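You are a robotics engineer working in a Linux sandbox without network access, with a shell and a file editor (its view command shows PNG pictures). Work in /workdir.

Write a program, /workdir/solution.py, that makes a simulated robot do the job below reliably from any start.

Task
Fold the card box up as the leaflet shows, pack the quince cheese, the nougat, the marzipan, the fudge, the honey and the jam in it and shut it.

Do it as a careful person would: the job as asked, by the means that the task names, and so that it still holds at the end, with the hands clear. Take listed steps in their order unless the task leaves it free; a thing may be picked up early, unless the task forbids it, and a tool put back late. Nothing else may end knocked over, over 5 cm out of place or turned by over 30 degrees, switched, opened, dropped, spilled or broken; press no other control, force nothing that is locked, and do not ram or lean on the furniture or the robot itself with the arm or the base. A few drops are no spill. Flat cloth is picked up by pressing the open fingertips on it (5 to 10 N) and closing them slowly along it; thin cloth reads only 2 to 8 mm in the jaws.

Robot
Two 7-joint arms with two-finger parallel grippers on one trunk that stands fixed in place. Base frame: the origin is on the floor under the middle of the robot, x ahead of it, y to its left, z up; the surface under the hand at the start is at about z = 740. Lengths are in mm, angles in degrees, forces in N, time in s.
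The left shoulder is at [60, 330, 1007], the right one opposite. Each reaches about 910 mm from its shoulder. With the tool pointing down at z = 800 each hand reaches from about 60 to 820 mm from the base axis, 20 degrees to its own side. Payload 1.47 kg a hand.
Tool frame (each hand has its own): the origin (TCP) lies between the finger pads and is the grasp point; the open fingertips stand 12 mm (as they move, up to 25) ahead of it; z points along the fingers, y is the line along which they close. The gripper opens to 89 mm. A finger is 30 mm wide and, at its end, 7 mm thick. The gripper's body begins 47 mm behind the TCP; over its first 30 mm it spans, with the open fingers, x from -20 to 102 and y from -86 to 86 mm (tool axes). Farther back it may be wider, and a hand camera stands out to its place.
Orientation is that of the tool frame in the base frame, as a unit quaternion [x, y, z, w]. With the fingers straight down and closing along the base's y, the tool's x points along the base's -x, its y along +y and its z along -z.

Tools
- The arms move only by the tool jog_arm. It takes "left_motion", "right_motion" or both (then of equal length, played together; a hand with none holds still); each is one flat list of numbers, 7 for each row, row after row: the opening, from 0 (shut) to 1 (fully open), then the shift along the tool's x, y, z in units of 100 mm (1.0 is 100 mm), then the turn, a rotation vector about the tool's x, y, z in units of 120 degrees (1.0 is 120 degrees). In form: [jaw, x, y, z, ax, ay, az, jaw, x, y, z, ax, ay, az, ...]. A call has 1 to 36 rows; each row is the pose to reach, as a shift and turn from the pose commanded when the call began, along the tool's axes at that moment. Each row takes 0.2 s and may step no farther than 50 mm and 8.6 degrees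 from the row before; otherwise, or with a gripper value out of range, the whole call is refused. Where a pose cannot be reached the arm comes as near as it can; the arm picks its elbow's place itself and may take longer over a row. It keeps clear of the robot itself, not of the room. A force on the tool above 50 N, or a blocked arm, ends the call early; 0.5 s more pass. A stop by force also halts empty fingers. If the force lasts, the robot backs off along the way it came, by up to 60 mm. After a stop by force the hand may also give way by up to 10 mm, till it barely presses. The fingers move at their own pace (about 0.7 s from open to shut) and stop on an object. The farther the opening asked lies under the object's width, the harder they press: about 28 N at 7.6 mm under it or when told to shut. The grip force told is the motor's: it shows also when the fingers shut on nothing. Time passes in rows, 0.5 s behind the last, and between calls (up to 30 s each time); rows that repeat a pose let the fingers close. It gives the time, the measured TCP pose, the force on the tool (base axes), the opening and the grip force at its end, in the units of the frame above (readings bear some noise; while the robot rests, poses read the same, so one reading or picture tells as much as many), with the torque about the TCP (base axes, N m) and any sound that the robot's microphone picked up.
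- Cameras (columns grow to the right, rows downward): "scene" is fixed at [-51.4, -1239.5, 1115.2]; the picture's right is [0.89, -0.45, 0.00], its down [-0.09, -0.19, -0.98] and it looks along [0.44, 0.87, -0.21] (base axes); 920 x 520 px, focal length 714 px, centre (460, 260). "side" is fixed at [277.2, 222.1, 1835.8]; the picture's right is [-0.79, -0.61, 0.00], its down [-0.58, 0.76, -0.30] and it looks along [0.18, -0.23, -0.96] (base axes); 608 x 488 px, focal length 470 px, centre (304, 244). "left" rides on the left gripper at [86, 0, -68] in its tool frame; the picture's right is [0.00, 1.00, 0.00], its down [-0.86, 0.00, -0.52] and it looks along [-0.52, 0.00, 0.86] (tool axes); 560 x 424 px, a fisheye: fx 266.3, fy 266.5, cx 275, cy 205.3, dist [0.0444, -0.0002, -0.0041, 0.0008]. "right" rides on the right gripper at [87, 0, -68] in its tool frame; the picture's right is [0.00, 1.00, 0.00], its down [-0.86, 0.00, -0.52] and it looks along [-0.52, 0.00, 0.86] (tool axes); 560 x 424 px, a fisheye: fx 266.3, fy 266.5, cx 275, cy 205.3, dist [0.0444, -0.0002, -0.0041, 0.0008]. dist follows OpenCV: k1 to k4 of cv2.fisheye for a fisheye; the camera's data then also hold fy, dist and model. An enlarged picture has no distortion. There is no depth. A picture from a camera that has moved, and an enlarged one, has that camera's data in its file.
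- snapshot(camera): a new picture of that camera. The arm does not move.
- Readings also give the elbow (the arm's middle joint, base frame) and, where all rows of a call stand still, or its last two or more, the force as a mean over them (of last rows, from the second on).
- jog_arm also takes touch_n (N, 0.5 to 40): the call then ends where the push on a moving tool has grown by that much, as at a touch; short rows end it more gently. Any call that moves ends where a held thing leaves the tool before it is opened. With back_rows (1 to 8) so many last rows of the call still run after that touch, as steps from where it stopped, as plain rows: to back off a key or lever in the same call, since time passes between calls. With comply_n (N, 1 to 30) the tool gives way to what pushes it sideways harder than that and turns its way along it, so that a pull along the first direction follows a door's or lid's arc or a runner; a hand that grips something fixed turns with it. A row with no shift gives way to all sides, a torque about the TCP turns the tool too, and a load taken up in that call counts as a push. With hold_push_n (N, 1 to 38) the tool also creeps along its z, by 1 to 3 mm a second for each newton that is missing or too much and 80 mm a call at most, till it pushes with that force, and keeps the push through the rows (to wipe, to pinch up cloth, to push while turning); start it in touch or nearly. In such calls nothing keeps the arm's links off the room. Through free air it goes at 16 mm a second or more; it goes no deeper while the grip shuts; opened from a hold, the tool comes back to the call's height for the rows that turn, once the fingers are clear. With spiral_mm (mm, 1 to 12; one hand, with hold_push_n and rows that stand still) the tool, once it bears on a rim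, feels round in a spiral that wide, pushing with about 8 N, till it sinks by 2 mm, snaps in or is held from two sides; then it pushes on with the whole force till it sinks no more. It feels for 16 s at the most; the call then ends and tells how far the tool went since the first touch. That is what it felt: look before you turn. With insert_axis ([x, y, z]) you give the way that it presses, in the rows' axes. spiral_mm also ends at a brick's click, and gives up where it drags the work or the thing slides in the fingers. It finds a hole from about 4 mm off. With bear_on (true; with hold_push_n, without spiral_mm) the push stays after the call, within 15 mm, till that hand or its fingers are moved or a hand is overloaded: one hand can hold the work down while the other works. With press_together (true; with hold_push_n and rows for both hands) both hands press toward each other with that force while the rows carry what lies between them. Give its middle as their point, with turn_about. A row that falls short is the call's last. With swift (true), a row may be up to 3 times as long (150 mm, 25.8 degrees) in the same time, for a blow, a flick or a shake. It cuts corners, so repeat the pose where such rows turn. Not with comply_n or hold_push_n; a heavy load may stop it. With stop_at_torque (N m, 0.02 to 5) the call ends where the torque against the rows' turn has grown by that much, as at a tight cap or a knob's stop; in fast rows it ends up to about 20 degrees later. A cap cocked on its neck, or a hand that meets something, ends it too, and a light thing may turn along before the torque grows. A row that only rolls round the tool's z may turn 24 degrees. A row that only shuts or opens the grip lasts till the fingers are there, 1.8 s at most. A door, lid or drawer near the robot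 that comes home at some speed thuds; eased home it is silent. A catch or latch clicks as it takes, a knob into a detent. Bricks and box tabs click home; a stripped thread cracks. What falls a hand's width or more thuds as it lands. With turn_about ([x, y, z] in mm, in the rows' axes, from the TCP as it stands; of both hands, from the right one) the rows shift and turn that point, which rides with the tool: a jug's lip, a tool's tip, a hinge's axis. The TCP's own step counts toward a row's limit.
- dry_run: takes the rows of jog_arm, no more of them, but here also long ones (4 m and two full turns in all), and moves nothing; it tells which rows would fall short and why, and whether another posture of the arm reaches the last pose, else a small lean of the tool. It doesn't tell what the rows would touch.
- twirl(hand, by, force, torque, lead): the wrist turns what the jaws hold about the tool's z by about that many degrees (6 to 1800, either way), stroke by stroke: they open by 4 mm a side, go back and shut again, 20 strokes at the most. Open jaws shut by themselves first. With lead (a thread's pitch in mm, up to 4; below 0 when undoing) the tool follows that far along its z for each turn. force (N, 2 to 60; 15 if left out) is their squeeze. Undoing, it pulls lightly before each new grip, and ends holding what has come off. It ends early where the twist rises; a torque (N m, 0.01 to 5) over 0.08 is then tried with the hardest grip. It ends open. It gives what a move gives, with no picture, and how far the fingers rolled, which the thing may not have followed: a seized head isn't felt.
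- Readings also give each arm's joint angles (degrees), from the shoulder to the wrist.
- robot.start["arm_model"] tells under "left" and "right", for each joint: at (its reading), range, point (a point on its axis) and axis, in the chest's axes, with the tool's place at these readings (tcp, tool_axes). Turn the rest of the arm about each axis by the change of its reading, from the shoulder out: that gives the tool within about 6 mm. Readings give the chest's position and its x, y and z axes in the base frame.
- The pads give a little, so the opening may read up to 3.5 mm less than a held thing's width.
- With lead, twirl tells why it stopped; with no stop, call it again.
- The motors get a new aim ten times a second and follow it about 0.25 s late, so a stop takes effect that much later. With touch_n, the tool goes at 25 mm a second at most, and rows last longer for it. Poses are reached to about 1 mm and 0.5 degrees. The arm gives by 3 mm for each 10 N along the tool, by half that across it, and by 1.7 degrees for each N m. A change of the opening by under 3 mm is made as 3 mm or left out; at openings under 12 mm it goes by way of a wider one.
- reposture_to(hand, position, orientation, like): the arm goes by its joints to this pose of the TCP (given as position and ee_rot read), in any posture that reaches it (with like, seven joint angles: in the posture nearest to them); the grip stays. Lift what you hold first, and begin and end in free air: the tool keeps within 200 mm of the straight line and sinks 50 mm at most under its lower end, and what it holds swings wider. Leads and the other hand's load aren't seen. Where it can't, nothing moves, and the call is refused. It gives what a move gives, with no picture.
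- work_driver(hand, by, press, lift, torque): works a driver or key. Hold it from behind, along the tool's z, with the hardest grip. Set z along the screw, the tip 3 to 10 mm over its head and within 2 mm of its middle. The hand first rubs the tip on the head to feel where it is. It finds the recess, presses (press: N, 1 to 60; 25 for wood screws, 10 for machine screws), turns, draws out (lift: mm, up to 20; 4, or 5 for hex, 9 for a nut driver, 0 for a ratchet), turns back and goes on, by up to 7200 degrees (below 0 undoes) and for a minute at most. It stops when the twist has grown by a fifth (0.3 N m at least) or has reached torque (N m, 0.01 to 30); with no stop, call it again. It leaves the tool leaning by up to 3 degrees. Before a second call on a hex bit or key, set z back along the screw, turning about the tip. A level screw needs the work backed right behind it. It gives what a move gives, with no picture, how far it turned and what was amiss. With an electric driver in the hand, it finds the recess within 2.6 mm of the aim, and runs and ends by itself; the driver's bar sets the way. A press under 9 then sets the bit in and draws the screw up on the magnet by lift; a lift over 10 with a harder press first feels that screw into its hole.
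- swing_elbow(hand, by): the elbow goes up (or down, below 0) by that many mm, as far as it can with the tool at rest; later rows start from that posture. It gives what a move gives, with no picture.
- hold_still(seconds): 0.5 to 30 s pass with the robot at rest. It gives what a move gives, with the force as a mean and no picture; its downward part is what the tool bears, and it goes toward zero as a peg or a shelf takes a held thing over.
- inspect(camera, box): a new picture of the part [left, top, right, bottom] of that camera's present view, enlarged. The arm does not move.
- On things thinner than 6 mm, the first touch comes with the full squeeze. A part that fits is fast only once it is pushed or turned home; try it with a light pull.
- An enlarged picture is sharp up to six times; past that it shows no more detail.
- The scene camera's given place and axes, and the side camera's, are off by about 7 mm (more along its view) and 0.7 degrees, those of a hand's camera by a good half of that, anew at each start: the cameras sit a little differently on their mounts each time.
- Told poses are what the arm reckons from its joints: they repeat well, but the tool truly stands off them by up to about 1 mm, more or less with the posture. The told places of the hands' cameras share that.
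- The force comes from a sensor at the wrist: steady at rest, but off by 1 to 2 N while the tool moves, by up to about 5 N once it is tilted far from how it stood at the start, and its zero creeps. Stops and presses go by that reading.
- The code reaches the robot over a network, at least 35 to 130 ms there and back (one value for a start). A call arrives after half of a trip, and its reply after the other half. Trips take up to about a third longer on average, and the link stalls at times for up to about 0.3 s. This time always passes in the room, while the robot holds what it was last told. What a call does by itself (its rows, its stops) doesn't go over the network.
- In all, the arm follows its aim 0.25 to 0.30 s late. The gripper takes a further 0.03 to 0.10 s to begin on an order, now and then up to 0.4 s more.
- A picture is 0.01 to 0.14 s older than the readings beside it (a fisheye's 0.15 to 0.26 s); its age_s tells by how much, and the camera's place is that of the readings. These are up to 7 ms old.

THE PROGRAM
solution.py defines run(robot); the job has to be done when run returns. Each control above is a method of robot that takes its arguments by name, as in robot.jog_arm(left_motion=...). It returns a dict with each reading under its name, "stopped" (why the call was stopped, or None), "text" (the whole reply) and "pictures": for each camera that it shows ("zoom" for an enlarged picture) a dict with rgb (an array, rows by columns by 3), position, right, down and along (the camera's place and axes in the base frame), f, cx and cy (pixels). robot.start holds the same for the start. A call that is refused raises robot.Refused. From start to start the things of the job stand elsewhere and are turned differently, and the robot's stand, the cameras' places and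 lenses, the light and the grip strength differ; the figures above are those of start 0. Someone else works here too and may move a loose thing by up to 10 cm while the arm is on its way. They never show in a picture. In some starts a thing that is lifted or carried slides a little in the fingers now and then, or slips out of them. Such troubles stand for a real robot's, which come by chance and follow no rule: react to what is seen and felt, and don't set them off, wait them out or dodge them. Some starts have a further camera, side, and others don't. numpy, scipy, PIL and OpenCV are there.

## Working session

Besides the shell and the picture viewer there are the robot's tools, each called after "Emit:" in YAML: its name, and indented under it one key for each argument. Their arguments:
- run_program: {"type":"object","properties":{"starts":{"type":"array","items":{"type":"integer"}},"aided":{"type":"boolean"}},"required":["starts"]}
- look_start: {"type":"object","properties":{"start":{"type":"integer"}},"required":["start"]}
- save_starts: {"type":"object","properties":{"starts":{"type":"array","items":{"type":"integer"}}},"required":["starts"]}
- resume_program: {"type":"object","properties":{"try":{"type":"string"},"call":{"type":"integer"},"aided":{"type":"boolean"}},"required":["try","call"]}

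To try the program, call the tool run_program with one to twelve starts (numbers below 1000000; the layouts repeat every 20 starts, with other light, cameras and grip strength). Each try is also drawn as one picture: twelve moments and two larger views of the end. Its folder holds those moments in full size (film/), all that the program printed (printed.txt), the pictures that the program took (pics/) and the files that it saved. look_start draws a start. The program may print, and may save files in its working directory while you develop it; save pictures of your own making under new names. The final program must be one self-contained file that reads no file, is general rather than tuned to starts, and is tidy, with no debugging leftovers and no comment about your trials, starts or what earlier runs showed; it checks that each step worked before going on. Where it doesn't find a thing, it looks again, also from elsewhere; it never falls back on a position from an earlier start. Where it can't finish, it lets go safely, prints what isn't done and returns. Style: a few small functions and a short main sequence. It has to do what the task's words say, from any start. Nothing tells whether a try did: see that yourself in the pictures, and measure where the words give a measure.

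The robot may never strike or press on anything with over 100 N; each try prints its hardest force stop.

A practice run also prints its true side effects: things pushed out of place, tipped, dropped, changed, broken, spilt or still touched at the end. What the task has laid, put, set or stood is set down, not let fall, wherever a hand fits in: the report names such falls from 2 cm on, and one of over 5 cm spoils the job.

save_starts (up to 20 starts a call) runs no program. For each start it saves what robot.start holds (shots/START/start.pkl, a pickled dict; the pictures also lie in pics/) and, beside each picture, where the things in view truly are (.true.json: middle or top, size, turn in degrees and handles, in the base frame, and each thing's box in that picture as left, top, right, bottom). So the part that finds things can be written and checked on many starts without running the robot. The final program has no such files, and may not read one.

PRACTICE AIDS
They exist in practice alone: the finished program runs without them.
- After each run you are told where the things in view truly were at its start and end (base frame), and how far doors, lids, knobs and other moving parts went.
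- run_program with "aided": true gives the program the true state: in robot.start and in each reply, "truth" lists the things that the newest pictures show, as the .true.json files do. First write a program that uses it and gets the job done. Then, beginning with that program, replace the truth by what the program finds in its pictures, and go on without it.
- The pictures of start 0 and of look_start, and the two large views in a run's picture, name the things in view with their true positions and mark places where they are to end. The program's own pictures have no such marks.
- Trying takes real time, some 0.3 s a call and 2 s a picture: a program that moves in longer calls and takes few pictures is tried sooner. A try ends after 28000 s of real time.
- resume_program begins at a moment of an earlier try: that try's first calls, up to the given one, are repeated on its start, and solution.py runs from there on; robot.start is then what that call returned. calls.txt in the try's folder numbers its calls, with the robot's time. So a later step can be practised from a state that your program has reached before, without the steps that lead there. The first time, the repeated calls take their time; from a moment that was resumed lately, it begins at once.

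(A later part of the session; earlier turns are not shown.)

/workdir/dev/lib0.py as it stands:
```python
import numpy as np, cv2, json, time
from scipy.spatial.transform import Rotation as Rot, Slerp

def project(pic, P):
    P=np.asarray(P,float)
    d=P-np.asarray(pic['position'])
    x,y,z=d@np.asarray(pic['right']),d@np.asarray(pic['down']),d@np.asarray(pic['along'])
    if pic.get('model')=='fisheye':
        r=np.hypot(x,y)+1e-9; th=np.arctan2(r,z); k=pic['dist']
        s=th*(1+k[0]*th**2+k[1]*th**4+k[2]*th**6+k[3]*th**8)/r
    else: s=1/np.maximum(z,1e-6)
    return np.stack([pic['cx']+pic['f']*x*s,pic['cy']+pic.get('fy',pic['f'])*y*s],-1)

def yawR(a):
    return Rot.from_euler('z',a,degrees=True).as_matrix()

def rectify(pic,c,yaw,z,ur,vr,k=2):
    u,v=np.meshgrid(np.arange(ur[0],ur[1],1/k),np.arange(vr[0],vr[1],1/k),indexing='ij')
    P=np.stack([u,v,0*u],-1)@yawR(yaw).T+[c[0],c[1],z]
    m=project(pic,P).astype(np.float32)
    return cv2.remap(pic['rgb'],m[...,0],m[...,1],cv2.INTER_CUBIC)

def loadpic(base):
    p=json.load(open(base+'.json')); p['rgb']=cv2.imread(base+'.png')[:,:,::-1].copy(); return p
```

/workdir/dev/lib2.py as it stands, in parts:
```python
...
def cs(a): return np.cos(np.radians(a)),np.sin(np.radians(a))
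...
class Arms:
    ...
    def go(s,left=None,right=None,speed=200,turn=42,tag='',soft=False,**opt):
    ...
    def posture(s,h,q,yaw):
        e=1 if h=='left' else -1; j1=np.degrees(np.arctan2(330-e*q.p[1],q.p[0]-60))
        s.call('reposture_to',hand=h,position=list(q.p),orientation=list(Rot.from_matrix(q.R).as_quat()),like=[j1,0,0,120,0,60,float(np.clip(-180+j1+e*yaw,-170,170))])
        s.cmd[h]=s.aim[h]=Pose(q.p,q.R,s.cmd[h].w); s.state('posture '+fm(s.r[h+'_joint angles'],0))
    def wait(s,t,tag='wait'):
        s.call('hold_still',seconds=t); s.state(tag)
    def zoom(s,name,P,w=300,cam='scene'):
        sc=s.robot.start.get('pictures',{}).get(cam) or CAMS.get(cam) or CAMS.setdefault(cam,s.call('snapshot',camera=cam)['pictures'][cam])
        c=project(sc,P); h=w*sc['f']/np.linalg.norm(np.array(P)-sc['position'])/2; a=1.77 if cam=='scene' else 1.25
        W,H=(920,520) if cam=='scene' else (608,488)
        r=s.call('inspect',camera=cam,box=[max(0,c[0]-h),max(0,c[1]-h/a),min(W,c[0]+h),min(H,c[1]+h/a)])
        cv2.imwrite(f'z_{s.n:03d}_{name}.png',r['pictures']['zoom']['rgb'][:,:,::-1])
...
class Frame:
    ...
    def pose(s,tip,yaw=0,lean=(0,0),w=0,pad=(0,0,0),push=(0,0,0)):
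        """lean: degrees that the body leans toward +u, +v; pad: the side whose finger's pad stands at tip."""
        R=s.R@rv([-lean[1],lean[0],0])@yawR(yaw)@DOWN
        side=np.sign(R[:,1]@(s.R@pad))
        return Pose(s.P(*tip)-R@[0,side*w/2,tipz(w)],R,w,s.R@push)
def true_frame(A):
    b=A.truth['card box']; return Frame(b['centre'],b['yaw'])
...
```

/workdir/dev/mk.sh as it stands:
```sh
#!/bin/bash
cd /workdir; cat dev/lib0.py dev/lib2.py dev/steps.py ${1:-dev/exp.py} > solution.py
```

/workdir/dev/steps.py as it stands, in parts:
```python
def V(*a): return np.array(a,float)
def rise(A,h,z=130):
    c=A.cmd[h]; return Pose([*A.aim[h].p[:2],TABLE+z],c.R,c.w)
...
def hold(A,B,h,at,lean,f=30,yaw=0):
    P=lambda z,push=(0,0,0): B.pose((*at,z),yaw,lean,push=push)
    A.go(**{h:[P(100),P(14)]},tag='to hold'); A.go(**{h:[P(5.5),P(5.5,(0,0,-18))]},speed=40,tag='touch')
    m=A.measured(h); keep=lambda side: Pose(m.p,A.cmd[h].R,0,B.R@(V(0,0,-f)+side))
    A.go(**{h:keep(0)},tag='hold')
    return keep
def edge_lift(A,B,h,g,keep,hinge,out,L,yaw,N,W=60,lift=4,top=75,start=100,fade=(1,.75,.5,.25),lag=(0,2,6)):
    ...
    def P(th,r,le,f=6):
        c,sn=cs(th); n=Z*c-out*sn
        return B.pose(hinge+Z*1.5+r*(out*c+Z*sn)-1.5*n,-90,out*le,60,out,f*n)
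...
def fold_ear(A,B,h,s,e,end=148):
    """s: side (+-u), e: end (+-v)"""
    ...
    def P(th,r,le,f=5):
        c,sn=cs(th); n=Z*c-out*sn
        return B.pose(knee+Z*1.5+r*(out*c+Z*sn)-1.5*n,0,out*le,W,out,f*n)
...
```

View /workdir/tmp/m.png

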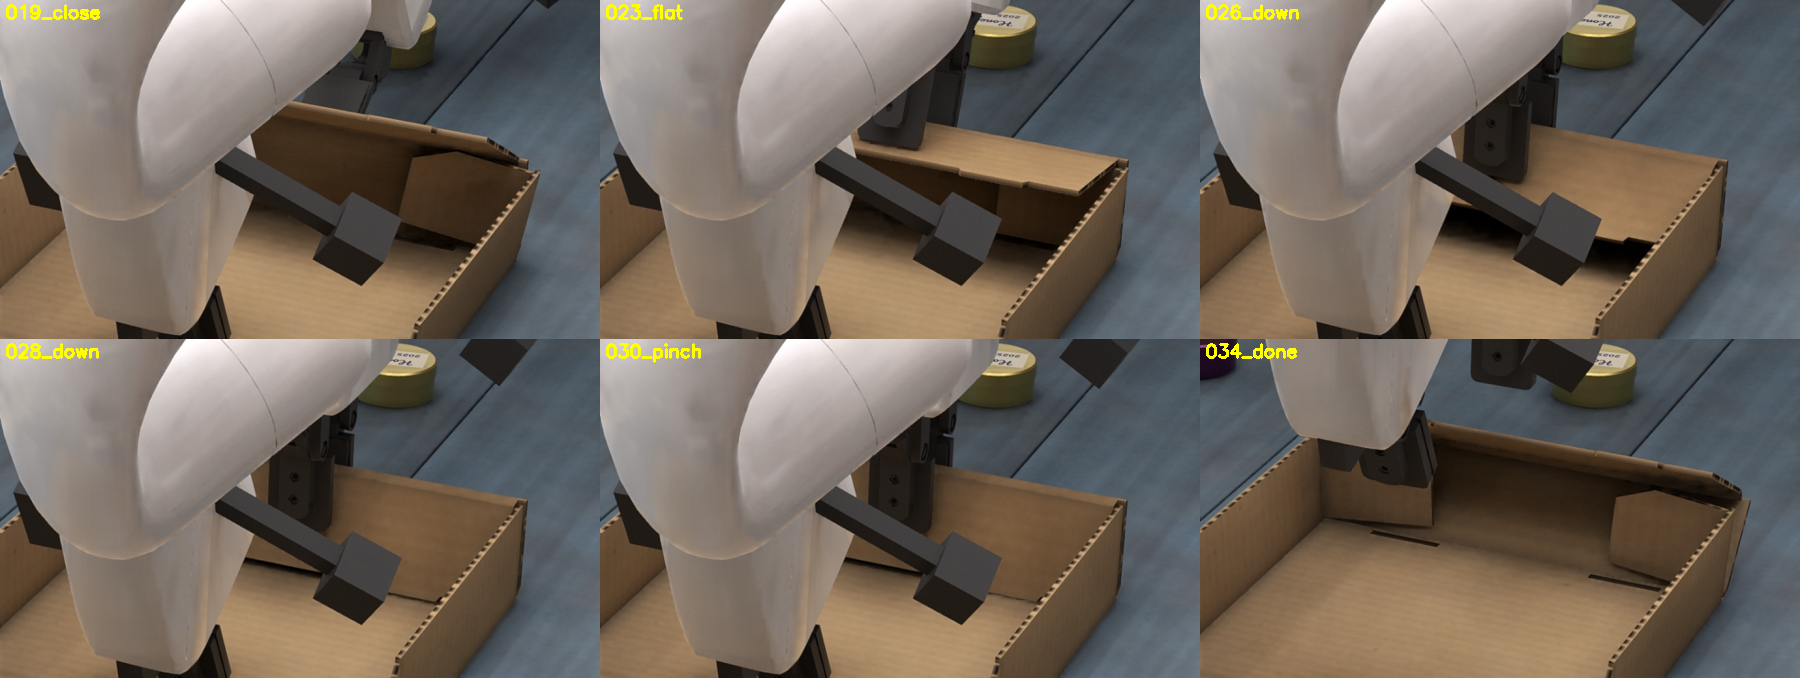

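```bash
cd /workdir; cat > dev/exp.py <<'E'
def main(A):
    B=true_frame(A); out=V(0,-1,0); hinge=V(0,-91.5,0)
    PA=lambda a,z,w,le=0,push=(0,0): B.pose(hinge-out*a+Z*z,0,out*le,w,out,(0,*push))
    A.go(right=[PA(-3,20,27),PA(-3,12,31),PA(-3,8,31)],speed=30,tag='low')
    A.go(right=[PA(-2,8,26)]*2,speed=30,tag='26')
    A.go(right=[PA(-2,8,22)]*2,speed=30,tag='22')
    A.go(right=[PA(-2,9,18)]*2,speed=30,tag='18'); A.zoom('pinch',B.P(0,-90,40))
    A.go(right=[PA(-2,10,14)]*2,speed=30,tag='14')
    A.go(right=[PA(0,11,8)]*2,speed=30,tag='8')
    A.go(right=[PA(3,11,0)]*3,speed=30,tag='0'); A.zoom('pinch',B.P(0,-90,40))
    A.go(right=[PA(3,16,0)]*3,speed=30,tag='up'); A.zoom('pinch',B.P(0,-90,40))
    A.go(right=[PA(-12,14,30)]*3,speed=30,tag='open')
    A.go(right=rise(A,'right'),tag='free'); A.zoom('done',B.P(0,-90,40))
E
dev/mk.sh
```

```text
(no output)
```

Emit:
resume_program:
  try: "039_start11"
  call: 74
  aided: true

```text
start 11: the program ran to its end; ended at 144 s after 15 calls; force stops 0; side effects: sweets box is still touched; picture: runs/040_start11/film.png
truly, at the start (base frame, mm): card box middle [422.0, 18.0, 741.0], turned -1.0 degrees; quince cheese middle [314.0, 449.0, 750.0], turned 50.0 degrees; card box inside top [422.0, 19.0, 743.0], turned -1.0 degrees; nougat middle [455.0, 439.0, 749.0], turned 58.0 degrees; marzipan middle [617.0, 451.0, 749.0], turned -80.0 degrees; fudge middle [296.0, -303.0, 750.0], turned 82.0 degrees; honey middle [452.0, -295.0, 751.0], turned 9.0 degrees; jam middle [675.0, -236.0, 751.0], turned -145.0 degrees; card box inner wall middle [419.0, -157.0, 741.0], turned to -0.0 degrees (shut 90.0, open 0.0); card box wall top middle [420.0, -129.0, 741.0], turned to -0.0 degrees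 (shut 90.0, open 0.0); card box front wall middle [420.0, -100.0, 741.0], turned to -0.0 degrees (shut 90.0, open 0.0); card box lid middle [426.0, 247.0, 741.0], turned to 0.0 degrees (shut 90.0, open 0.0); card box back wall middle [424.0, 135.0, 741.0], turned to -0.0 degrees (shut 90.0, open 0.0); card box right front ear middle [552.0, -102.0, 741.0], turned to -0.0 degrees (shut 90.0, open 0.0); card box left lid wing middle [304.0, 252.0, 741.0], turned to 0.0 degrees (shut 90.0, open 0.0); card box right lid wing middle [548.0, 248.0, 741.0], turned to 0.0 degrees (shut 90.0, open 0.0)
truly, at the end (base frame, mm): card box middle [417.0, 18.0, 741.0], turned -1.0 degrees; quince cheese middle [314.0, 449.0, 750.0], turned 50.0 degrees; card box inside top [417.0, 20.0, 743.0], turned -1.0 degrees; nougat middle [455.0, 439.0, 749.0], turned 58.0 degrees; marzipan middle [617.0, 451.0, 749.0], turned -80.0 degrees; fudge middle [296.0, -303.0, 750.0], turned 82.0 degrees; honey middle [452.0, -295.0, 751.0], turned 9.0 degrees; jam middle [675.0, -236.0, 751.0], turned -145.0 degrees; card box back wall middle [418.0, 136.0, 742.0], turned to 0.2 degrees (shut 90.0, open 0.0); card box wall top middle [416.0, -70.0, 793.0], turned to 82.0 degrees (shut 90.0, open 0.0); card box inner wall middle [416.0, -66.0, 768.0], turned to 97.1 degrees (shut 90.0, open 0.0); card box front wall middle [416.0, -73.0, 767.0], turned to 89.5 degrees (shut 90.0, open 0.0); card box left back ear middle [306.0, 136.0, 767.0], turned to -12.7 degrees (shut 90.0, open 0.0); card box right back ear middle [531.0, 133.0, 767.0], turned to -12.7 degrees (shut 90.0, open 0.0); card box right front ear middle [493.0, -71.0, 767.0], turned to 89.6 degrees (shut 90.0, open 0.0); card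 box left side middle [311.0, 19.0, 767.0], turned to 90.1 degrees (shut 90.0, open 0.0)
truly, parts that move: card box inner wall turns from 90 (shut) to 0 (open) degrees: -0 at the start, -0 to 109.6 on the way, 97.1 at the end; card box wall top turns from 90 (shut) to 0 (open) degrees: -0 at the start, -0 to 117.1 on the way, 82 at the end; card box front wall turns from 90 (shut) to 0 (open) degrees: -0 at the start, -0 to 89.9 on the way, 89.5 at the end; card box lid turns from 90 (shut) to 0 (open) degrees: 0 at the start, 0 to 0 on the way, 0 at the end; card box back wall turns from 90 (shut) to 0 (open) degrees: -0 at the start, -0 to 1 on the way, 0.2 at the end; card box right front ear turns from 90 (shut) to 0 (open) degrees: -0 at the start, -0 to 94.9 on the way, 89.6 at the end; card box left lid wing turns from 90 (shut) to 0 (open) degrees: 0 at the start, 0 to 0 on the way, 0 at the end; card box right lid wing turns from 90 (shut) to 0 (open) degrees: 0 at the start, 0 to 0 on the way, 0 at the end
```

```bash
cd /workdir; dev/rep; grep -E "right_gripper_force|sound|click" $(dev/last)/full.txt
```

```text
#1 t132 low | (418,20)y0 fw=89 iw=56 Lbe=-13 Lfe=90 Rbe=-13 Rfe=90 wt=98 | L:F(-0,4,30)w0 R:e(1,0,2)F(0,-1,5)w30 
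#2 t133 26 | (418,20)y0 fw=89 iw=59 Lbe=-13 Lfe=90 Rbe=-13 Rfe=90 wt=98 | L:F(-0,4,30)w0 R:e(1,1,1)F(0,-1,4)w28 
#3 t134 22 | (418,20)y0 fw=89 iw=62 Lbe=-13 Lfe=90 Rbe=-13 Rfe=90 wt=97 | L:F(-0,4,30)w0 R:e(1,2,1)F(0,1,2)w26 
#4 t136 18 | (418,19)y0 fw=89 iw=64 Lbe=-13 Lfe=90 Rbe=-13 Rfe=90 wt=96 | L:F(-0,4,30)w0 R:e(1,3,0)F(2,6,-2)w25 
#7 t138 14 | (417,19)y-1 fw=89 iw=81 Lbe=-13 Lfe=90 Rbe=-13 Rfe=90 wt=84 | L:F(0,3,29)w0 R:e(0,2,-1)F(1,5,-3)w21 
#8 t139 8 | (417,19)y-1 fw=89 iw=88 Lbe=-13 Lfe=90 Rbe=-13 Rfe=90 wt=80 | L:F(0,2,30)w0 R:e(0,2,-1)F(0,4,-1)w19 
#9 t140 0 | (417,18)y-1 fw=89 iw=93 Lbe=-13 Lfe=90 Rbe=-13 Rfe=90 wt=77 | L:F(-0,2,29)w0 R:e(0,2,-1)F(1,6,-3)w18 
#11 t142 up | (417,18)y-1 TILT1 fw=90 iw=110 Lbe=-13 Lfe=90 Rbe=-13 Rfe=90 wt=70 | L:F(-1,3,31)w0 R:e(0,-1,-3)F(1,2,-7)w10 
#13 t143 open | (417,18)y-1 fw=90 iw=97 Lbe=-13 Lfe=90 Rbe=-13 Rfe=90 wt=82 | L:F(-0,2,30)w0 R:w30  heard: click, click
#14 t144 free | (417,18)y-1 fw=90 iw=97 Lbe=-13 Ls=90 Rbe=-13 Rfe=90 wt=82 | L:F(-0,2,30)w0 R:e(2,-1,-0)w30 
/workdir/runs/040_start11 4
right_gripper_force: 2.1
right_gripper_force: 3.9
right_gripper_force: 9.8
right_gripper_force: 16.6
right_gripper_force: 16.5
right_gripper_force: 22.3
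right_gripper_force: 18.4
right_gripper_force: 25.5
right_gripper_force: 0.1
heard: click, click
right_gripper_force: 0.0
```

```bash
cd /workdir; ls tmp | head -50; ls runs | head -50; ls runs/002*/ ; cat runs/040_start11/calls.txt | tail -18
```

```text
all_left.png
all_right.png
all_scene.png
all_side.png
data.txt
full.txt
g.png
leaf.png
log.txt
m.png
plan.png
rect.png
z_008_up.png
z_010_over.png
z_010_tilt.png
z_011_flat.png
z_011_up.png
z_012_over.png
z_013_flat.png
z_014_flat.png
z_015_down.png
z_015_flat.png
z_016_lift.png
z_017_down.png
z_018_down.png
z_018_over.png
z_019_down.png
z_019_pinch.png
z_020_close.png
z_021_over.png
z_021_pinch.png
z_022_done.png
z_022_flat.png
z_022_pinch.png
z_023_over.png
z_023_pinch.png
z_024_flat.png
z_024_lift.png
z_025_done.png
z_026_done.png
z_026_down.png
z_026_over.png
z_026_up.png
z_027_done.png
z_027_down.png
z_027_lift.png
z_029_close.png
z_029_down.png
z_029_lift.png
z_030_pinch.png
002_start10
003_start17
004_start10
005_start10
006_start10
007_start10
008_start10
009_start10
010_start10
011_start10
012_start10
013_start10
014_start10
015_start10
016_start11
017_start11
018_start11
019_start11
020_start11
021_start11
022_start11
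023_start11
024_start11
025_start11
026_start11
027_start11
028_start11
029_start11
030_start11
031_start11
032_start11
033_start11
034_start11
035_start11
036_start11
037_start11
038_start11
039_start11
040_start11
blank.png
calls.txt
film
film.png
leaf_0.png
leaf_1.png
leaf_2.png
leaf_3.png
leaf_4.png
leaf_5.png
leaf_all.png
pics
printed.txt
solution.py
72 129.8 s jog_arm
73 129.9 s inspect
74 130.9 s jog_arm
75 132.3 s jog_arm
76 133.3 s jog_arm
77 134.3 s jog_arm
78 135.8 s jog_arm
79 135.9 s snapshot
80 136.0 s inspect
81 137.6 s jog_arm
82 138.6 s jog_arm
83 139.8 s jog_arm
84 139.9 s inspect
85 141.6 s jog_arm
86 141.7 s inspect
87 142.9 s jog_arm
88 144.1 s jog_arm
89 144.2 s inspect
```

View /workdir/runs/002_start10/leaf_all.png

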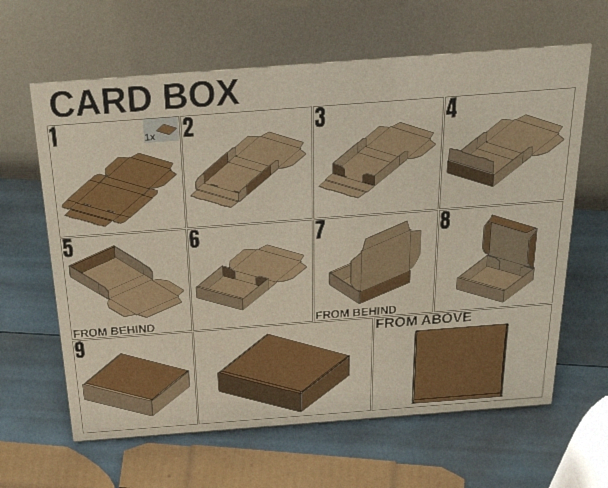

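View /workdir/runs/002_start10/blank.png

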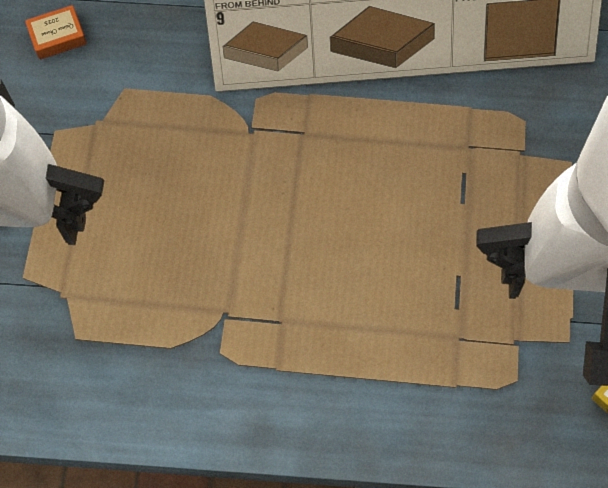

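```bash
cd /workdir; cat >> dev/steps.py <<'E'
def fold_flap(A,B,keep,hinge,out,L,yaw,N,end,wait,W=86):
    edge_lift(A,B,'left','right',keep,hinge,out,L,yaw,N,W=W)
    B=true_frame(A)
    def P(th,le,f=5,r=L-11):
        c,sn=cs(th); n=Z*c-out*sn
        return B.pose(hinge+Z*1.5+r*(out*c+Z*sn)-1.5*n,yaw,out*le,W,out,f*n)
    A.go(left=[P(90,8)]+[P(t,12,7) for t in (110,130,145) if t<end]+[P(end,12,8)],right=keep(out*3),speed=60,tag='over')
    A.wait(wait)
    A.go(left=[P(t,12,2) for t in (140,120,100,80) if t<end]+[P(end*.4,8,0)],right=keep(0),speed=80,tag='back')
    A.go(left=rise(A,'left'),tag='free')
E
cat > dev/exp.py <<'E'
def main(A):
    B=true_frame(A)
    A.go(left=rise(A,'left'))
    A.posture('left',B.pose((0,250,150),0),0); A.posture('right',B.pose((0,-100,150),0),0)
    keep=hold(A,B,'right',(0,-45),(0,-28),25)
    B=true_frame(A)
    for s in (1,-1): fold_ear(A,B,'left',s,1)
    A.zoom('ears',B.P(0,90,40),400)
    A.go(right=rise(A,'right'))
    for s in (-1,1):
        A.go(left=[rise(A,'left'),B.pose((0,400,130),90,w=86)],tag='park')
        keep=hold(A,B,'right',(-s*62,200),(-s*12,-25),33)
        fold_flap(A,true_frame(A),keep,V(s*102,250,0),V(s,0,0),40,90,21,112,2)
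        A.go(right=rise(A,'right'))
    A.go(left=[rise(A,'left'),B.pose((0,400,130),0,w=86)],tag='park')
    keep=hold(A,B,'right',(0,215),(0,-30),36)
    fold_flap(A,true_frame(A),keep,V(0,315.5,0),V(0,1,0),42.5,0,24,162,7)
    A.go(right=rise(A,'right')); A.go(left=B.pose((0,400,200),0,w=86),right=B.pose((0,-100,200),0)); A.zoom('done',B.P(0,150,40),500)
E
dev/mk.sh; python3 dev/fake.py
```

```text
earend: clearance 34 L.cam R.cam
lift: clearance 30 L.cam R.cam
over: clearance 19 L.cam R.cam
back: clearance 25 L.cam R.cam
: clearance 33 L.body R.cam
park: clearance 25 L.cam R.cam
over: clearance 29 L.link R.body
back: clearance 33 L.link R.body
park: clearance 33 L.cam R.body
to edge: clearance 11 L.link R.link
load: clearance 3 L.link R.link
lift: clearance 0 L.link R.link
over: clearance 0 L.body R.body
back: clearance 0 L.link R.link
free: clearance 2 L.finger R.link
: clearance 1 L.link R.link
: clearance 25 L.link R.link
time 97.8
```

```bash
cd /workdir; python3 - <<'E'
s=open('dev/steps.py').read()
s=s.replace("def fold_flap(A,B,keep,hinge,out,L,yaw,N,end,wait,W=86):","def fold_flap(A,B,keep,hinge,out,L,yaw,N,end,wait,W=60,le=25):")
s=s.replace("[P(90,8)]+[P(t,12,7) for t in (110,130,145) if t<end]+[P(end,12,8)]","[P(90,15)]+[P(t,le,7) for t in (110,130,145) if t<end]+[P(end,le,8)]")
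s=s.replace("[P(t,12,2) for t in (140,120,100,80) if t<end]+[P(end*.4,8,0)]","[P(t,le,2) for t in (140,120,100,80) if t<end]+[P(end*.45,12,0)]")
open('dev/steps.py','w').write(s)
E
cat > dev/exp.py <<'E'
def main(A):
    B=true_frame(A)
    A.go(left=rise(A,'left'))
    A.posture('left',B.pose((0,250,150),0),0); A.posture('right',B.pose((0,-100,150),0),0)
    keep=hold(A,B,'right',(0,-50),(0,-30),25)
    B=true_frame(A)
    for s in (1,-1): fold_ear(A,B,'left',s,1)
    A.zoom('ears',B.P(0,90,40),400)
    A.go(right=rise(A,'right'))
    A.go(left=[rise(A,'left'),B.pose((0,350,130),180,w=60),B.pose((0,400,130),270,w=60)],tag='park')
    for s in (-1,1):
        A.go(left=[rise(A,'left'),B.pose((0,400,130),270,w=60)],tag='park')
        keep=hold(A,B,'right',(-s*55,200),(-s*10,-25),33)
        fold_flap(A,true_frame(A),keep,V(s*102,250,0),V(s,0,0),40,270,21,112,2,le=15)
        A.go(right=rise(A,'right'))
    A.go(left=[rise(A,'left'),B.pose((0,400,130),180,w=60)],tag='park')
    keep=hold(A,B,'right',(0,185),(0,-30),36)
    fold_flap(A,true_frame(A),keep,V(0,315.5,0),V(0,1,0),42.5,180,24,162,7,le=30)
    A.go(right=rise(A,'right')); A.go(left=B.pose((0,400,200),180,w=60),right=B.pose((0,-100,200),0)); A.zoom('done',B.P(0,150,40),500)
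E
dev/mk.sh; python3 dev/fake.py
```

```text
lift: clearance 35 L.body R.cam
lift: clearance 31 L.link R.link
over: clearance 34 L.link R.link
back: clearance 35 L.finger R.link
time 102.00000000000001
```

Emit:
resume_program:
  try: "040_start11"
  call: 88
  aided: true

```text
start 11: the program ran to its end; ended at 156 s after 7 calls; force stops 1, the hardest at 56 N; side effects: sweets box roll is still touched; picture: runs/041_start11/film.png
truly, at the start (base frame, mm): card box middle [422.0, 18.0, 741.0], turned -1.0 degrees; quince cheese middle [314.0, 449.0, 750.0], turned 50.0 degrees; card box inside top [422.0, 19.0, 743.0], turned -1.0 degrees; nougat middle [455.0, 439.0, 749.0], turned 58.0 degrees; marzipan middle [617.0, 451.0, 749.0], turned -80.0 degrees; fudge middle [296.0, -303.0, 750.0], turned 82.0 degrees; honey middle [452.0, -295.0, 751.0], turned 9.0 degrees; jam middle [675.0, -236.0, 751.0], turned -145.0 degrees; card box inner wall middle [419.0, -157.0, 741.0], turned to -0.0 degrees (shut 90.0, open 0.0); card box wall top middle [420.0, -129.0, 741.0], turned to -0.0 degrees (shut 90.0, open 0.0); card box front wall middle [420.0, -100.0, 741.0], turned to -0.0 degrees (shut 90.0, open 0.0); card box lid middle [426.0, 247.0, 741.0], turned to 0.0 degrees (shut 90.0, open 0.0); card box back wall middle [424.0, 135.0, 741.0], turned to -0.0 degrees (shut 90.0, open 0.0); card box right front ear middle [552.0, -102.0, 741.0], turned to -0.0 degrees (shut 90.0, open 0.0); card box left lid wing middle [304.0, 252.0, 741.0], turned to 0.0 degrees (shut 90.0, open 0.0); card box right lid wing middle [548.0, 248.0, 741.0], turned to 0.0 degrees (shut 90.0, open 0.0)
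truly, at the end (base frame, mm): card box middle [414.0, 18.0, 742.0], turned -1.0 degrees; quince cheese middle [314.0, 449.0, 750.0], turned 50.0 degrees; card box inside top [414.0, 19.0, 743.0], turned -1.0 degrees; nougat middle [455.0, 439.0, 749.0], turned 58.0 degrees; marzipan middle [617.0, 451.0, 749.0], turned -80.0 degrees; fudge middle [296.0, -303.0, 750.0], turned 82.0 degrees; honey middle [452.0, -295.0, 751.0], turned 9.0 degrees; jam middle [675.0, -236.0, 751.0], turned -145.0 degrees; card box wall top middle [413.0, -71.0, 792.0], turned to 95.1 degrees (shut 90.0, open 0.0); card box inner wall middle [413.0, -67.0, 767.0], turned to 85.2 degrees (shut 90.0, open 0.0); card box front wall middle [413.0, -74.0, 767.0], turned to 89.5 degrees (shut 90.0, open 0.0); card box right front ear middle [490.0, -71.0, 767.0], turned to 89.6 degrees (shut 90.0, open 0.0); card box left front ear middle [336.0, -70.0, 767.0], turned to 89.6 degrees (shut 90.0, open 0.0); card box right side middle [520.0, 17.0, 767.0], turned to 90.1 degrees (shut 90.0, open 0.0); card box left side middle [308.0, 19.0, 767.0], turned to 90.1 degrees (shut 90.0, open 0.0); card box lid middle [416.0, 247.0, 741.0], turned to 0.0 degrees (shut 90.0, open 0.0)
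truly, parts that move: card box inner wall turns from 90 (shut) to 0 (open) degrees: -0 at the start, -0 to 109.6 on the way, 85.2 at the end; card box wall top turns from 90 (shut) to 0 (open) degrees: -0 at the start, -0 to 97.8 on the way, 95.1 at the end; card box front wall turns from 90 (shut) to 0 (open) degrees: -0 at the start, -0 to 89.9 on the way, 89.5 at the end; card box lid turns from 90 (shut) to 0 (open) degrees: 0 at the start, 0 to 0 on the way, 0 at the end; card box back wall turns from 90 (shut) to 0 (open) degrees: -0 at the start, -0 to 1 on the way, 0 at the end; card box right front ear turns from 90 (shut) to 0 (open) degrees: -0 at the start, -0 to 90 on the way, 89.6 at the end; card box left lid wing turns from 90 (shut) to 0 (open) degrees: 0 at the start, 0 to 0 on the way, 0 at the end; card box right lid wing turns from 90 (shut) to 0 (open) degrees: 0 at the start, 0 to 0 on the way, 0 at the end
```

```bash
cd /workdir; dev/rep | sed -e 's/fw=[0-9]* iw=[0-9]* //'
```

```text
#2 t148 posture (34,-18,-24,143,-9,54,-164) | (414,20)y-1 Lfe=90 Ls=90 Rfe=90 Rs=90 wt=82 | L:w0 R:w30 
#3 t150 posture (41,-3,-6,130,-0,53,-144) | (414,20)y-1 Lfe=90 Rfe=90 Rs=90 wt=82 | L:w0 R:w30 
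#4 t154 to hold | (414,20)y-1 Lfe=90 Ls=90 Rfe=90 Rs=90 wt=95 | L:w0 R:e(0,4,10)F(-3,2,25)w0 
#5 t155 touch | (414,18)y-1 Lfe=90 Ls=90 Rfe=90 Rs=90 wt=95 | L:w0 R:e(2,5,17)F(0,0,1)w0 stopped in row 4 (right hand): the force on the tool passed 
ABORT touch
/workdir/runs/041_start11 1
```

View /workdir/tmp/m.png

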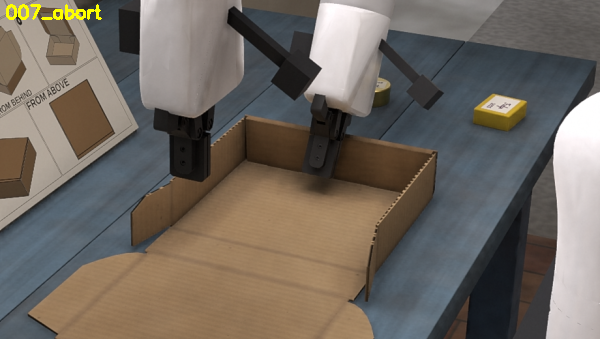

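```bash
cd /workdir; sed -i "s/(0,-50),(0,-30),25/(0,-25),(0,-25),25/" dev/exp.py; dev/mk.sh; python3 dev/fake.py
```

```text
ear90: clearance 28 L.cam R.body
earend: clearance 30 L.cam R.block
ear90: clearance 28 L.cam R.body
earend: clearance 12 L.cam R.cam
earback: clearance 25 L.cam R.cam
lift: clearance 35 L.body R.cam
lift: clearance 31 L.link R.link
over: clearance 34 L.link R.link
back: clearance 35 L.finger R.link
time 101.60000000000001
```

Emit:
resume_program:
  try: "040_start11"
  call: 88
  aided: true

```text
start 11: the program ran to its end; ended at 152 s after 6 calls; force stops 1, the hardest at 50 N; side effects: none; picture: runs/042_start11/film.png
truly, at the start (base frame, mm): card box middle [422.0, 18.0, 741.0], turned -1.0 degrees; quince cheese middle [314.0, 449.0, 750.0], turned 50.0 degrees; card box inside top [422.0, 19.0, 743.0], turned -1.0 degrees; nougat middle [455.0, 439.0, 749.0], turned 58.0 degrees; marzipan middle [617.0, 451.0, 749.0], turned -80.0 degrees; fudge middle [296.0, -303.0, 750.0], turned 82.0 degrees; honey middle [452.0, -295.0, 751.0], turned 9.0 degrees; jam middle [675.0, -236.0, 751.0], turned -145.0 degrees; card box inner wall middle [419.0, -157.0, 741.0], turned to -0.0 degrees (shut 90.0, open 0.0); card box wall top middle [420.0, -129.0, 741.0], turned to -0.0 degrees (shut 90.0, open 0.0); card box front wall middle [420.0, -100.0, 741.0], turned to -0.0 degrees (shut 90.0, open 0.0); card box lid middle [426.0, 247.0, 741.0], turned to 0.0 degrees (shut 90.0, open 0.0); card box back wall middle [424.0, 135.0, 741.0], turned to -0.0 degrees (shut 90.0, open 0.0); card box right front ear middle [552.0, -102.0, 741.0], turned to -0.0 degrees (shut 90.0, open 0.0); card box left lid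 wing middle [304.0, 252.0, 741.0], turned to 0.0 degrees (shut 90.0, open 0.0); card box right lid wing middle [548.0, 248.0, 741.0], turned to 0.0 degrees (shut 90.0, open 0.0)
truly, at the end (base frame, mm): card box middle [414.0, 21.0, 742.0], turned 0.0 degrees; quince cheese middle [314.0, 449.0, 750.0], turned 50.0 degrees; card box inside top [414.0, 22.0, 743.0], turned 0.0 degrees; nougat middle [455.0, 439.0, 749.0], turned 58.0 degrees; marzipan middle [617.0, 451.0, 749.0], turned -80.0 degrees; fudge middle [296.0, -303.0, 750.0], turned 82.0 degrees; honey middle [452.0, -295.0, 751.0], turned 9.0 degrees; jam middle [675.0, -236.0, 751.0], turned -145.0 degrees; card box inner wall middle [414.0, -64.0, 768.0], turned to 95.3 degrees (shut 90.0, open 0.0); card box wall top middle [414.0, -68.0, 793.0], turned to 83.8 degrees (shut 90.0, open 0.0); card box front wall middle [414.0, -71.0, 767.0], turned to 89.5 degrees (shut 90.0, open 0.0); card box right front ear middle [491.0, -68.0, 767.0], turned to 89.6 degrees (shut 90.0, open 0.0); card box left front ear middle [336.0, -67.0, 767.0], turned to 89.6 degrees (shut 90.0, open 0.0); card box right side middle [521.0, 20.0, 767.0], turned to 90.1 degrees (shut 90.0, open 0.0); card box left side middle [308.0, 21.0, 767.0], turned to 90.1 degrees (shut 90.0, open 0.0); card box back wall middle [415.0, 138.0, 742.0], turned to -0.0 degrees (shut 90.0, open 0.0)
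truly, parts that move: card box inner wall turns from 90 (shut) to 0 (open) degrees: -0 at the start, -0 to 97.1 on the way, 95.3 at the end; card box wall top turns from 90 (shut) to 0 (open) degrees: -0 at the start, -0 to 83.8 on the way, 83.8 at the end; card box front wall turns from 90 (shut) to 0 (open) degrees: -0 at the start, -0 to 89.5 on the way, 89.5 at the end; card box lid turns from 90 (shut) to 0 (open) degrees: 0 at the start, -0.1 to 0 on the way, 0 at the end; card box back wall turns from 90 (shut) to 0 (open) degrees: -0 at the start, -0.1 to 0.2 on the way, -0 at the end; card box right front ear turns from 90 (shut) to 0 (open) degrees: -0 at the start, -0 to 89.6 on the way, 89.6 at the end; card box left lid wing turns from 90 (shut) to 0 (open) degrees: 0 at the start, 0 to 0 on the way, 0 at the end; card box right lid wing turns from 90 (shut) to 0 (open) degrees: 0 at the start, 0 to 0 on the way, 0 at the end
```

```bash
cd /workdir; dev/rep | sed -e 's/fw=[0-9]* iw=[0-9]* //'
```

```text
#2 t148 posture (34,-17,-24,142,-9,54,-164) | (414,20)y-1 Lfe=90 Ls=90 Rs=90 wt=82 | L:w0 R:w30 
#3 t150 posture (37,-3,-2,130,-0,53,-144) | (414,20)y-1 Lfe=90 Rs=90 wt=82 | L:w0 R:w30 
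ABORT to hold
/workdir/runs/042_start11 1
```

View /workdir/tmp/m.png

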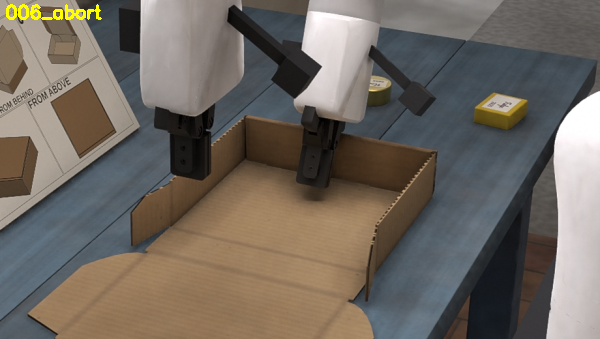

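```bash
cd /workdir; cat >> dev/steps.py <<'E'
def clamp(A,B,f=15):
    P=lambda z,w,push=(0,0,0): B.pose((0,-88,z),0,(0,0),w,push=push)
    A.go(right=[P(100,36),P(18,36)],tag='to clamp')
    A.go(right=[P(18,0)]*4,tag='clamp')
    A.go(right=P(18,0,(0,0,-f)),tag='clamp2')
def unclamp(A,B):
    P=lambda z,w,push=(0,0,0): B.pose((0,-88,z),0,(0,0),w,push=push)
    A.go(right=[P(18,0),P(18,36),P(18,36),P(18,36),P(100,36)],tag='unclamp')
E
python3 - <<'E'
s=open('dev/exp.py').read()
s=s.replace("keep=hold(A,B,'right',(0,-25),(0,-25),25)","clamp(A,true_frame(A))").replace("400)\n    A.go(right=rise(A,'right'))","400)\n    unclamp(A,B)")
open('dev/exp.py','w').write(s)
E
sed -i "s/\^#\[0-9\]+ t\[0-9\]+ (park|to hold|to edge|) \\\\|\[^F\]\*\\$/^#[0-9]+ t[0-9]+ (park|to hold|to edge|) \\\\|[^Fp]*\$/" dev/rep; cat dev/rep; dev/mk.sh; python3 dev/fake.py
```

```text
#!/bin/bash
cd /workdir; d=$(dev/last); grep -v -E '^#[0-9]+ t[0-9]+ (park|to hold|to edge|) \|[^Fp]*$' $d/log.txt | cut -c1-${1:-190}; ls $d/z_* >/dev/null 2>&1 && python3 dev/mont.py - 'z_*' ${2:-600}
lift: clearance 35 L.body R.cam
lift: clearance 31 L.link R.link
over: clearance 34 L.link R.link
back: clearance 35 L.finger R.link
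time 102.80000000000001
```

Emit:
resume_program:
  try: "040_start11"
  call: 88
  aided: true

```text
start 11: the program ran to its end; ended at 202 s after 31 calls; force stops 0; side effects: sweets box lid is still touched; sweets box left dust is still touched; picture: runs/043_start11/film.png
truly, at the start (base frame, mm): card box middle [422.0, 18.0, 741.0], turned -1.0 degrees; quince cheese middle [314.0, 449.0, 750.0], turned 50.0 degrees; card box inside top [422.0, 19.0, 743.0], turned -1.0 degrees; nougat middle [455.0, 439.0, 749.0], turned 58.0 degrees; marzipan middle [617.0, 451.0, 749.0], turned -80.0 degrees; fudge middle [296.0, -303.0, 750.0], turned 82.0 degrees; honey middle [452.0, -295.0, 751.0], turned 9.0 degrees; jam middle [675.0, -236.0, 751.0], turned -145.0 degrees; card box inner wall middle [419.0, -157.0, 741.0], turned to -0.0 degrees (shut 90.0, open 0.0); card box wall top middle [420.0, -129.0, 741.0], turned to -0.0 degrees (shut 90.0, open 0.0); card box front wall middle [420.0, -100.0, 741.0], turned to -0.0 degrees (shut 90.0, open 0.0); card box lid middle [426.0, 247.0, 741.0], turned to 0.0 degrees (shut 90.0, open 0.0); card box back wall middle [424.0, 135.0, 741.0], turned to -0.0 degrees (shut 90.0, open 0.0); card box right front ear middle [552.0, -102.0, 741.0], turned to -0.0 degrees (shut 90.0, open 0.0); card box left lid wing middle [304.0, 252.0, 741.0], turned to 0.0 degrees (shut 90.0, open 0.0); card box right lid wing middle [548.0, 248.0, 741.0], turned to 0.0 degrees (shut 90.0, open 0.0)
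truly, at the end (base frame, mm): card box middle [416.0, 21.0, 742.0], turned -1.0 degrees; quince cheese middle [314.0, 449.0, 750.0], turned 50.0 degrees; card box inside top [416.0, 22.0, 743.0], turned -1.0 degrees; nougat middle [455.0, 439.0, 749.0], turned 58.0 degrees; marzipan middle [617.0, 451.0, 749.0], turned -80.0 degrees; fudge middle [296.0, -303.0, 750.0], turned 82.0 degrees; honey middle [452.0, -295.0, 751.0], turned 9.0 degrees; jam middle [675.0, -236.0, 751.0], turned -145.0 degrees; card box left lid wing middle [299.0, 256.0, 741.0], turned to 0.0 degrees (shut 90.0, open 0.0); card box lid middle [421.0, 250.0, 741.0], turned to 0.0 degrees (shut 90.0, open 0.0); card box right lid wing middle [543.0, 251.0, 742.0], turned to 0.2 degrees (shut 90.0, open 0.0); card box back wall middle [418.0, 138.0, 741.0], turned to -0.0 degrees (shut 90.0, open 0.0); card box right back ear middle [497.0, 115.0, 767.0], turned to 74.7 degrees (shut 90.0, open 0.0); card box lid flap middle [423.0, 357.0, 742.0], turned to 0.0 degrees (shut 90.0, open 0.0); card box left back ear middle [339.0, 117.0, 767.0], turned to 77.6 degrees (shut 90.0, open 0.0); card box right side middle [522.0, 18.0, 767.0], turned to 90.1 degrees (shut 90.0, open 0.0)
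truly, parts that move: card box inner wall turns from 90 (shut) to 0 (open) degrees: -0 at the start, -0 to 97.6 on the way, 94.7 at the end; card box wall top turns from 90 (shut) to 0 (open) degrees: -0 at the start, -0 to 84.4 on the way, 84.4 at the end; card box front wall turns from 90 (shut) to 0 (open) degrees: -0 at the start, -0 to 89.6 on the way, 89.5 at the end; card box lid turns from 90 (shut) to 0 (open) degrees: 0 at the start, -0.1 to 0 on the way, 0 at the end; card box back wall turns from 90 (shut) to 0 (open) degrees: -0 at the start, -0.2 to 0.2 on the way, -0 at the end; card box right front ear turns from 90 (shut) to 0 (open) degrees: -0 at the start, -0 to 89.6 on the way, 89.6 at the end; card box left lid wing turns from 90 (shut) to 0 (open) degrees: 0 at the start, 0 to 0 on the way, 0 at the end; card box right lid wing turns from 90 (shut) to 0 (open) degrees: 0 at the start, 0 to 0.2 on the way, 0.2 at the end
```

```bash
cd /workdir; dev/rep | sed -E 's/(fw|iw|wt|Lfe|Rfe|Ls|Rs)=[0-9]* //g'
```

```text
#2 t148 posture (34,-17,-24,142,-9,54,-164) | (414,20)y-1 | L:w0 R:w30 
#3 t150 posture (37,-3,-2,130,-0,53,-144) | (414,20)y-1 | L:w0 R:w30 
#4 t152 to clamp | (414,20)y-1 | L:w0 R:w36 
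#5 t153 clamp | (415,21)y-1 | L:w0 R:w10 
#6 t154 clamp2 | (415,21)y-1 | L:w0 R:F(0,0,14)w10 
#7 t157  | (415,21)y-1 Rbe=-13 | L:w0 R:F(0,0,14)w10 
#8 t159 ear30 | (415,21)y-1 Rbe=34 | L:w0 R:F(-0,-0,15)w10 
#9 t162 ear90 | (415,20)y-1 Rbe=116 | L:F(0,2,-0)w26 R:F(0,0,13)w10 
#10 t163 earend | (415,20)y-1 Rbe=148 | L:w23 R:F(0,-0,14)w10 
#11 t165 earback | (415,20)y-1 Rbe=91 | L:w26 R:F(0,0,12)w10 
#12 t166 earoff | (415,20)y-1 Rbe=75 | L:w26 R:F(0,-0,12)w10 
#13 t167 earfree | (415,20)y-1 Rbe=75 | L:w26 R:F(1,0,13)w10 
#14 t170  | (415,20)y-1 Lbe=-13 | L:w0 R:F(0,0,11)w10 
#15 t172 ear30 | (415,20)y-1 Lbe=33 | L:F(-1,1,-0)w0 R:F(0,0,13)w10 
#16 t176 ear90 | (415,20)y-1 Lbe=115 | L:F(-0,2,-0)w26 R:e(0,-0,-1)F(0,-0,11)w10 
#17 t177 earend | (415,20)y-1 Lbe=149 | L:w23 R:e(0,-1,-2)F(0,-0,11)w10 
#18 t179 earback | (415,20)y-1 Lbe=90 | L:w26 R:e(0,-0,-2)F(1,-1,11)w10 
#19 t180 earoff | (415,20)y-1 Lbe=78 | L:w26 R:e(0,-0,-2)F(0,-1,11)w10 
#20 t181 earfree | (415,20)y-1 Lbe=78 | L:w26 R:e(0,-0,-2)F(0,-1,11)w10 
#23 t184 unclamp | (415,20)y-1 Lbe=78 | L:w26 R:w36 
#27 t195 touch | (415,20)y-1 Lbe=78 Rbe=75 | L:w60 R:F(-1,-1,18)w0 
#28 t196 hold | (415,20)y-1 Lbe=78 Rbe=75 | L:w60 R:F(-2,-3,33)w0 
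#29 t199 to edge | (415,20)y-1 Lbe=78 Rbe=75 | L:w60 R:F(-4,-4,34)w0 
#30 t202 load | (416,21)y-1 Lbe=78 Rbe=75 | L:e(1,1,-0)F(-1,1,1)w61 R:F(-0,-1,2)w0 stopped in row 6 (right hand): the arm was blocked (hand on 
ABORT load
/workdir/runs/043_start11 2
```

View /workdir/tmp/m.png

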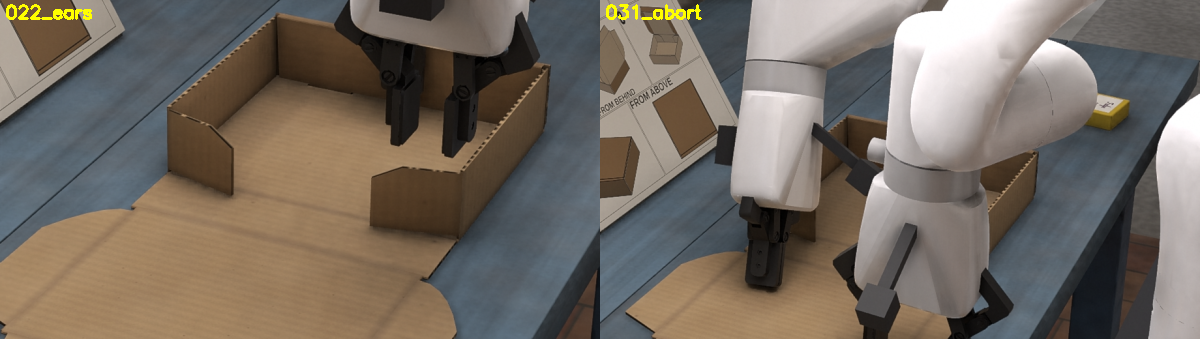

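```bash
cd /workdir; grep -A22 "^#30 " $(dev/last)/full.txt | cut -c1-400; grep -n "stopped" $(dev/last)/full.txt
```

```text
#30 jog_arm time_s: 201.6
left_position: [306.1, 273.3, 763.0]
left_ee_rot: [0.714, 0.699, 0.018, 0.018]
left_ft_force: [-1.1, 1.1, 0.9]
left_wrist_torque: [-0.1, 0.02, -0.05]
left_gripper_width: 60.8
left_gripper_force: 1.2
left_joint angles: [26.3, -14.5, -18.2, 174.6, -17.2, 17.0, 113.7]
left_elbow: [44.9, 356.0, 1303.0]
right_position: [477.9, 209.9, 768.2]
right_ee_rot: [0.007, 0.97, 0.236, -0.053]
right_ft_force: [-0.3, -1.0, 1.8]
right_wrist_torque: [-0.02, -0.01, 0.0]
right_gripper_width: 0.0
right_gripper_force: 22.6
right_joint angles: [36.5, 47.8, 14.3, 88.7, 25.2, 31.3, -154.6]
right_elbow: [254.0, -170.1, 1166.1]
left joints allow a turn about the tool's z of: [320.0, -90.0]
right joints allow a turn about the tool's z of: [350.0, -60.0]
chest position: [-0.1, -0.1, 1006.9]
chest axes: [[1.0, 0.0, 0.0001], [0.0, 1.0, 0.0], [-0.0001, 0.0, 1.0]]
stops so far: 1
stopped in row 6 (right hand): the arm was blocked (hand on something outside); the commanded pose is now the measured one
565:stopped in row 6 (right hand): the arm was blocked (hand on something outside); the commanded pose is now the measured one
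```

```bash
cd /workdir; python3 - <<'E'
import json,glob,numpy as np
rows=[]
for f in sorted(glob.glob('runs/*/data.txt')):
    for l in open(f):
        try: h,e,F,T,q,_=json.loads(l)
        except: continue
        rows.append((round(np.linalg.norm(e),1),f[5:8],h,np.round(e,1).tolist(),F))
rows.sort(reverse=True)
for r in rows[:8]: print(r)
print([r for r in rows if r[1]=='043'][:3])
E
grep -h "blocked" runs/*/full.txt runs/*/printed.txt | sort | uniq -c | sort -rn | head
```

```text
(np.float64(31.1), '043', 'right', [7.1, 8.2, 29.1], [-2.2, -2.6, 32.9])
(np.float64(31.1), '043', 'right', [7.1, 8.2, 29.1], [-3.5, -3.7, 33.8])
(np.float64(20.6), '020', 'left', [11.8, -2.0, 16.8], [5.7, 1.6, 28.5])
(np.float64(20.4), '034', 'left', [12.3, -1.8, 16.1], [6.7, 0.8, 25.8])
(np.float64(20.4), '032', 'left', [12.3, -1.9, 16.1], [8.1, 1.2, 25.6])
(np.float64(19.4), '032', 'left', [11.2, -2.2, 15.7], [7.9, -0.2, 23.5])
(np.float64(19.0), '032', 'right', [12.2, 1.8, 14.5], [11.1, 1.0, 15.9])
(np.float64(18.7), '030', 'right', [2.3, 11.5, 14.6], [-5.0, 11.2, 29.1])
[(np.float64(31.1), '043', 'right', [7.1, 8.2, 29.1], [-2.2, -2.6, 32.9]), (np.float64(31.1), '043', 'right', [7.1, 8.2, 29.1], [-3.5, -3.7, 33.8]), (np.float64(17.2), '043', 'right', [3.7, 4.8, 16.1], [-1.2, -0.8, 18.1])]
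      1 stopped in row 6 (right hand): the arm was blocked (hand on something outside); the commanded pose is now the measured one
```

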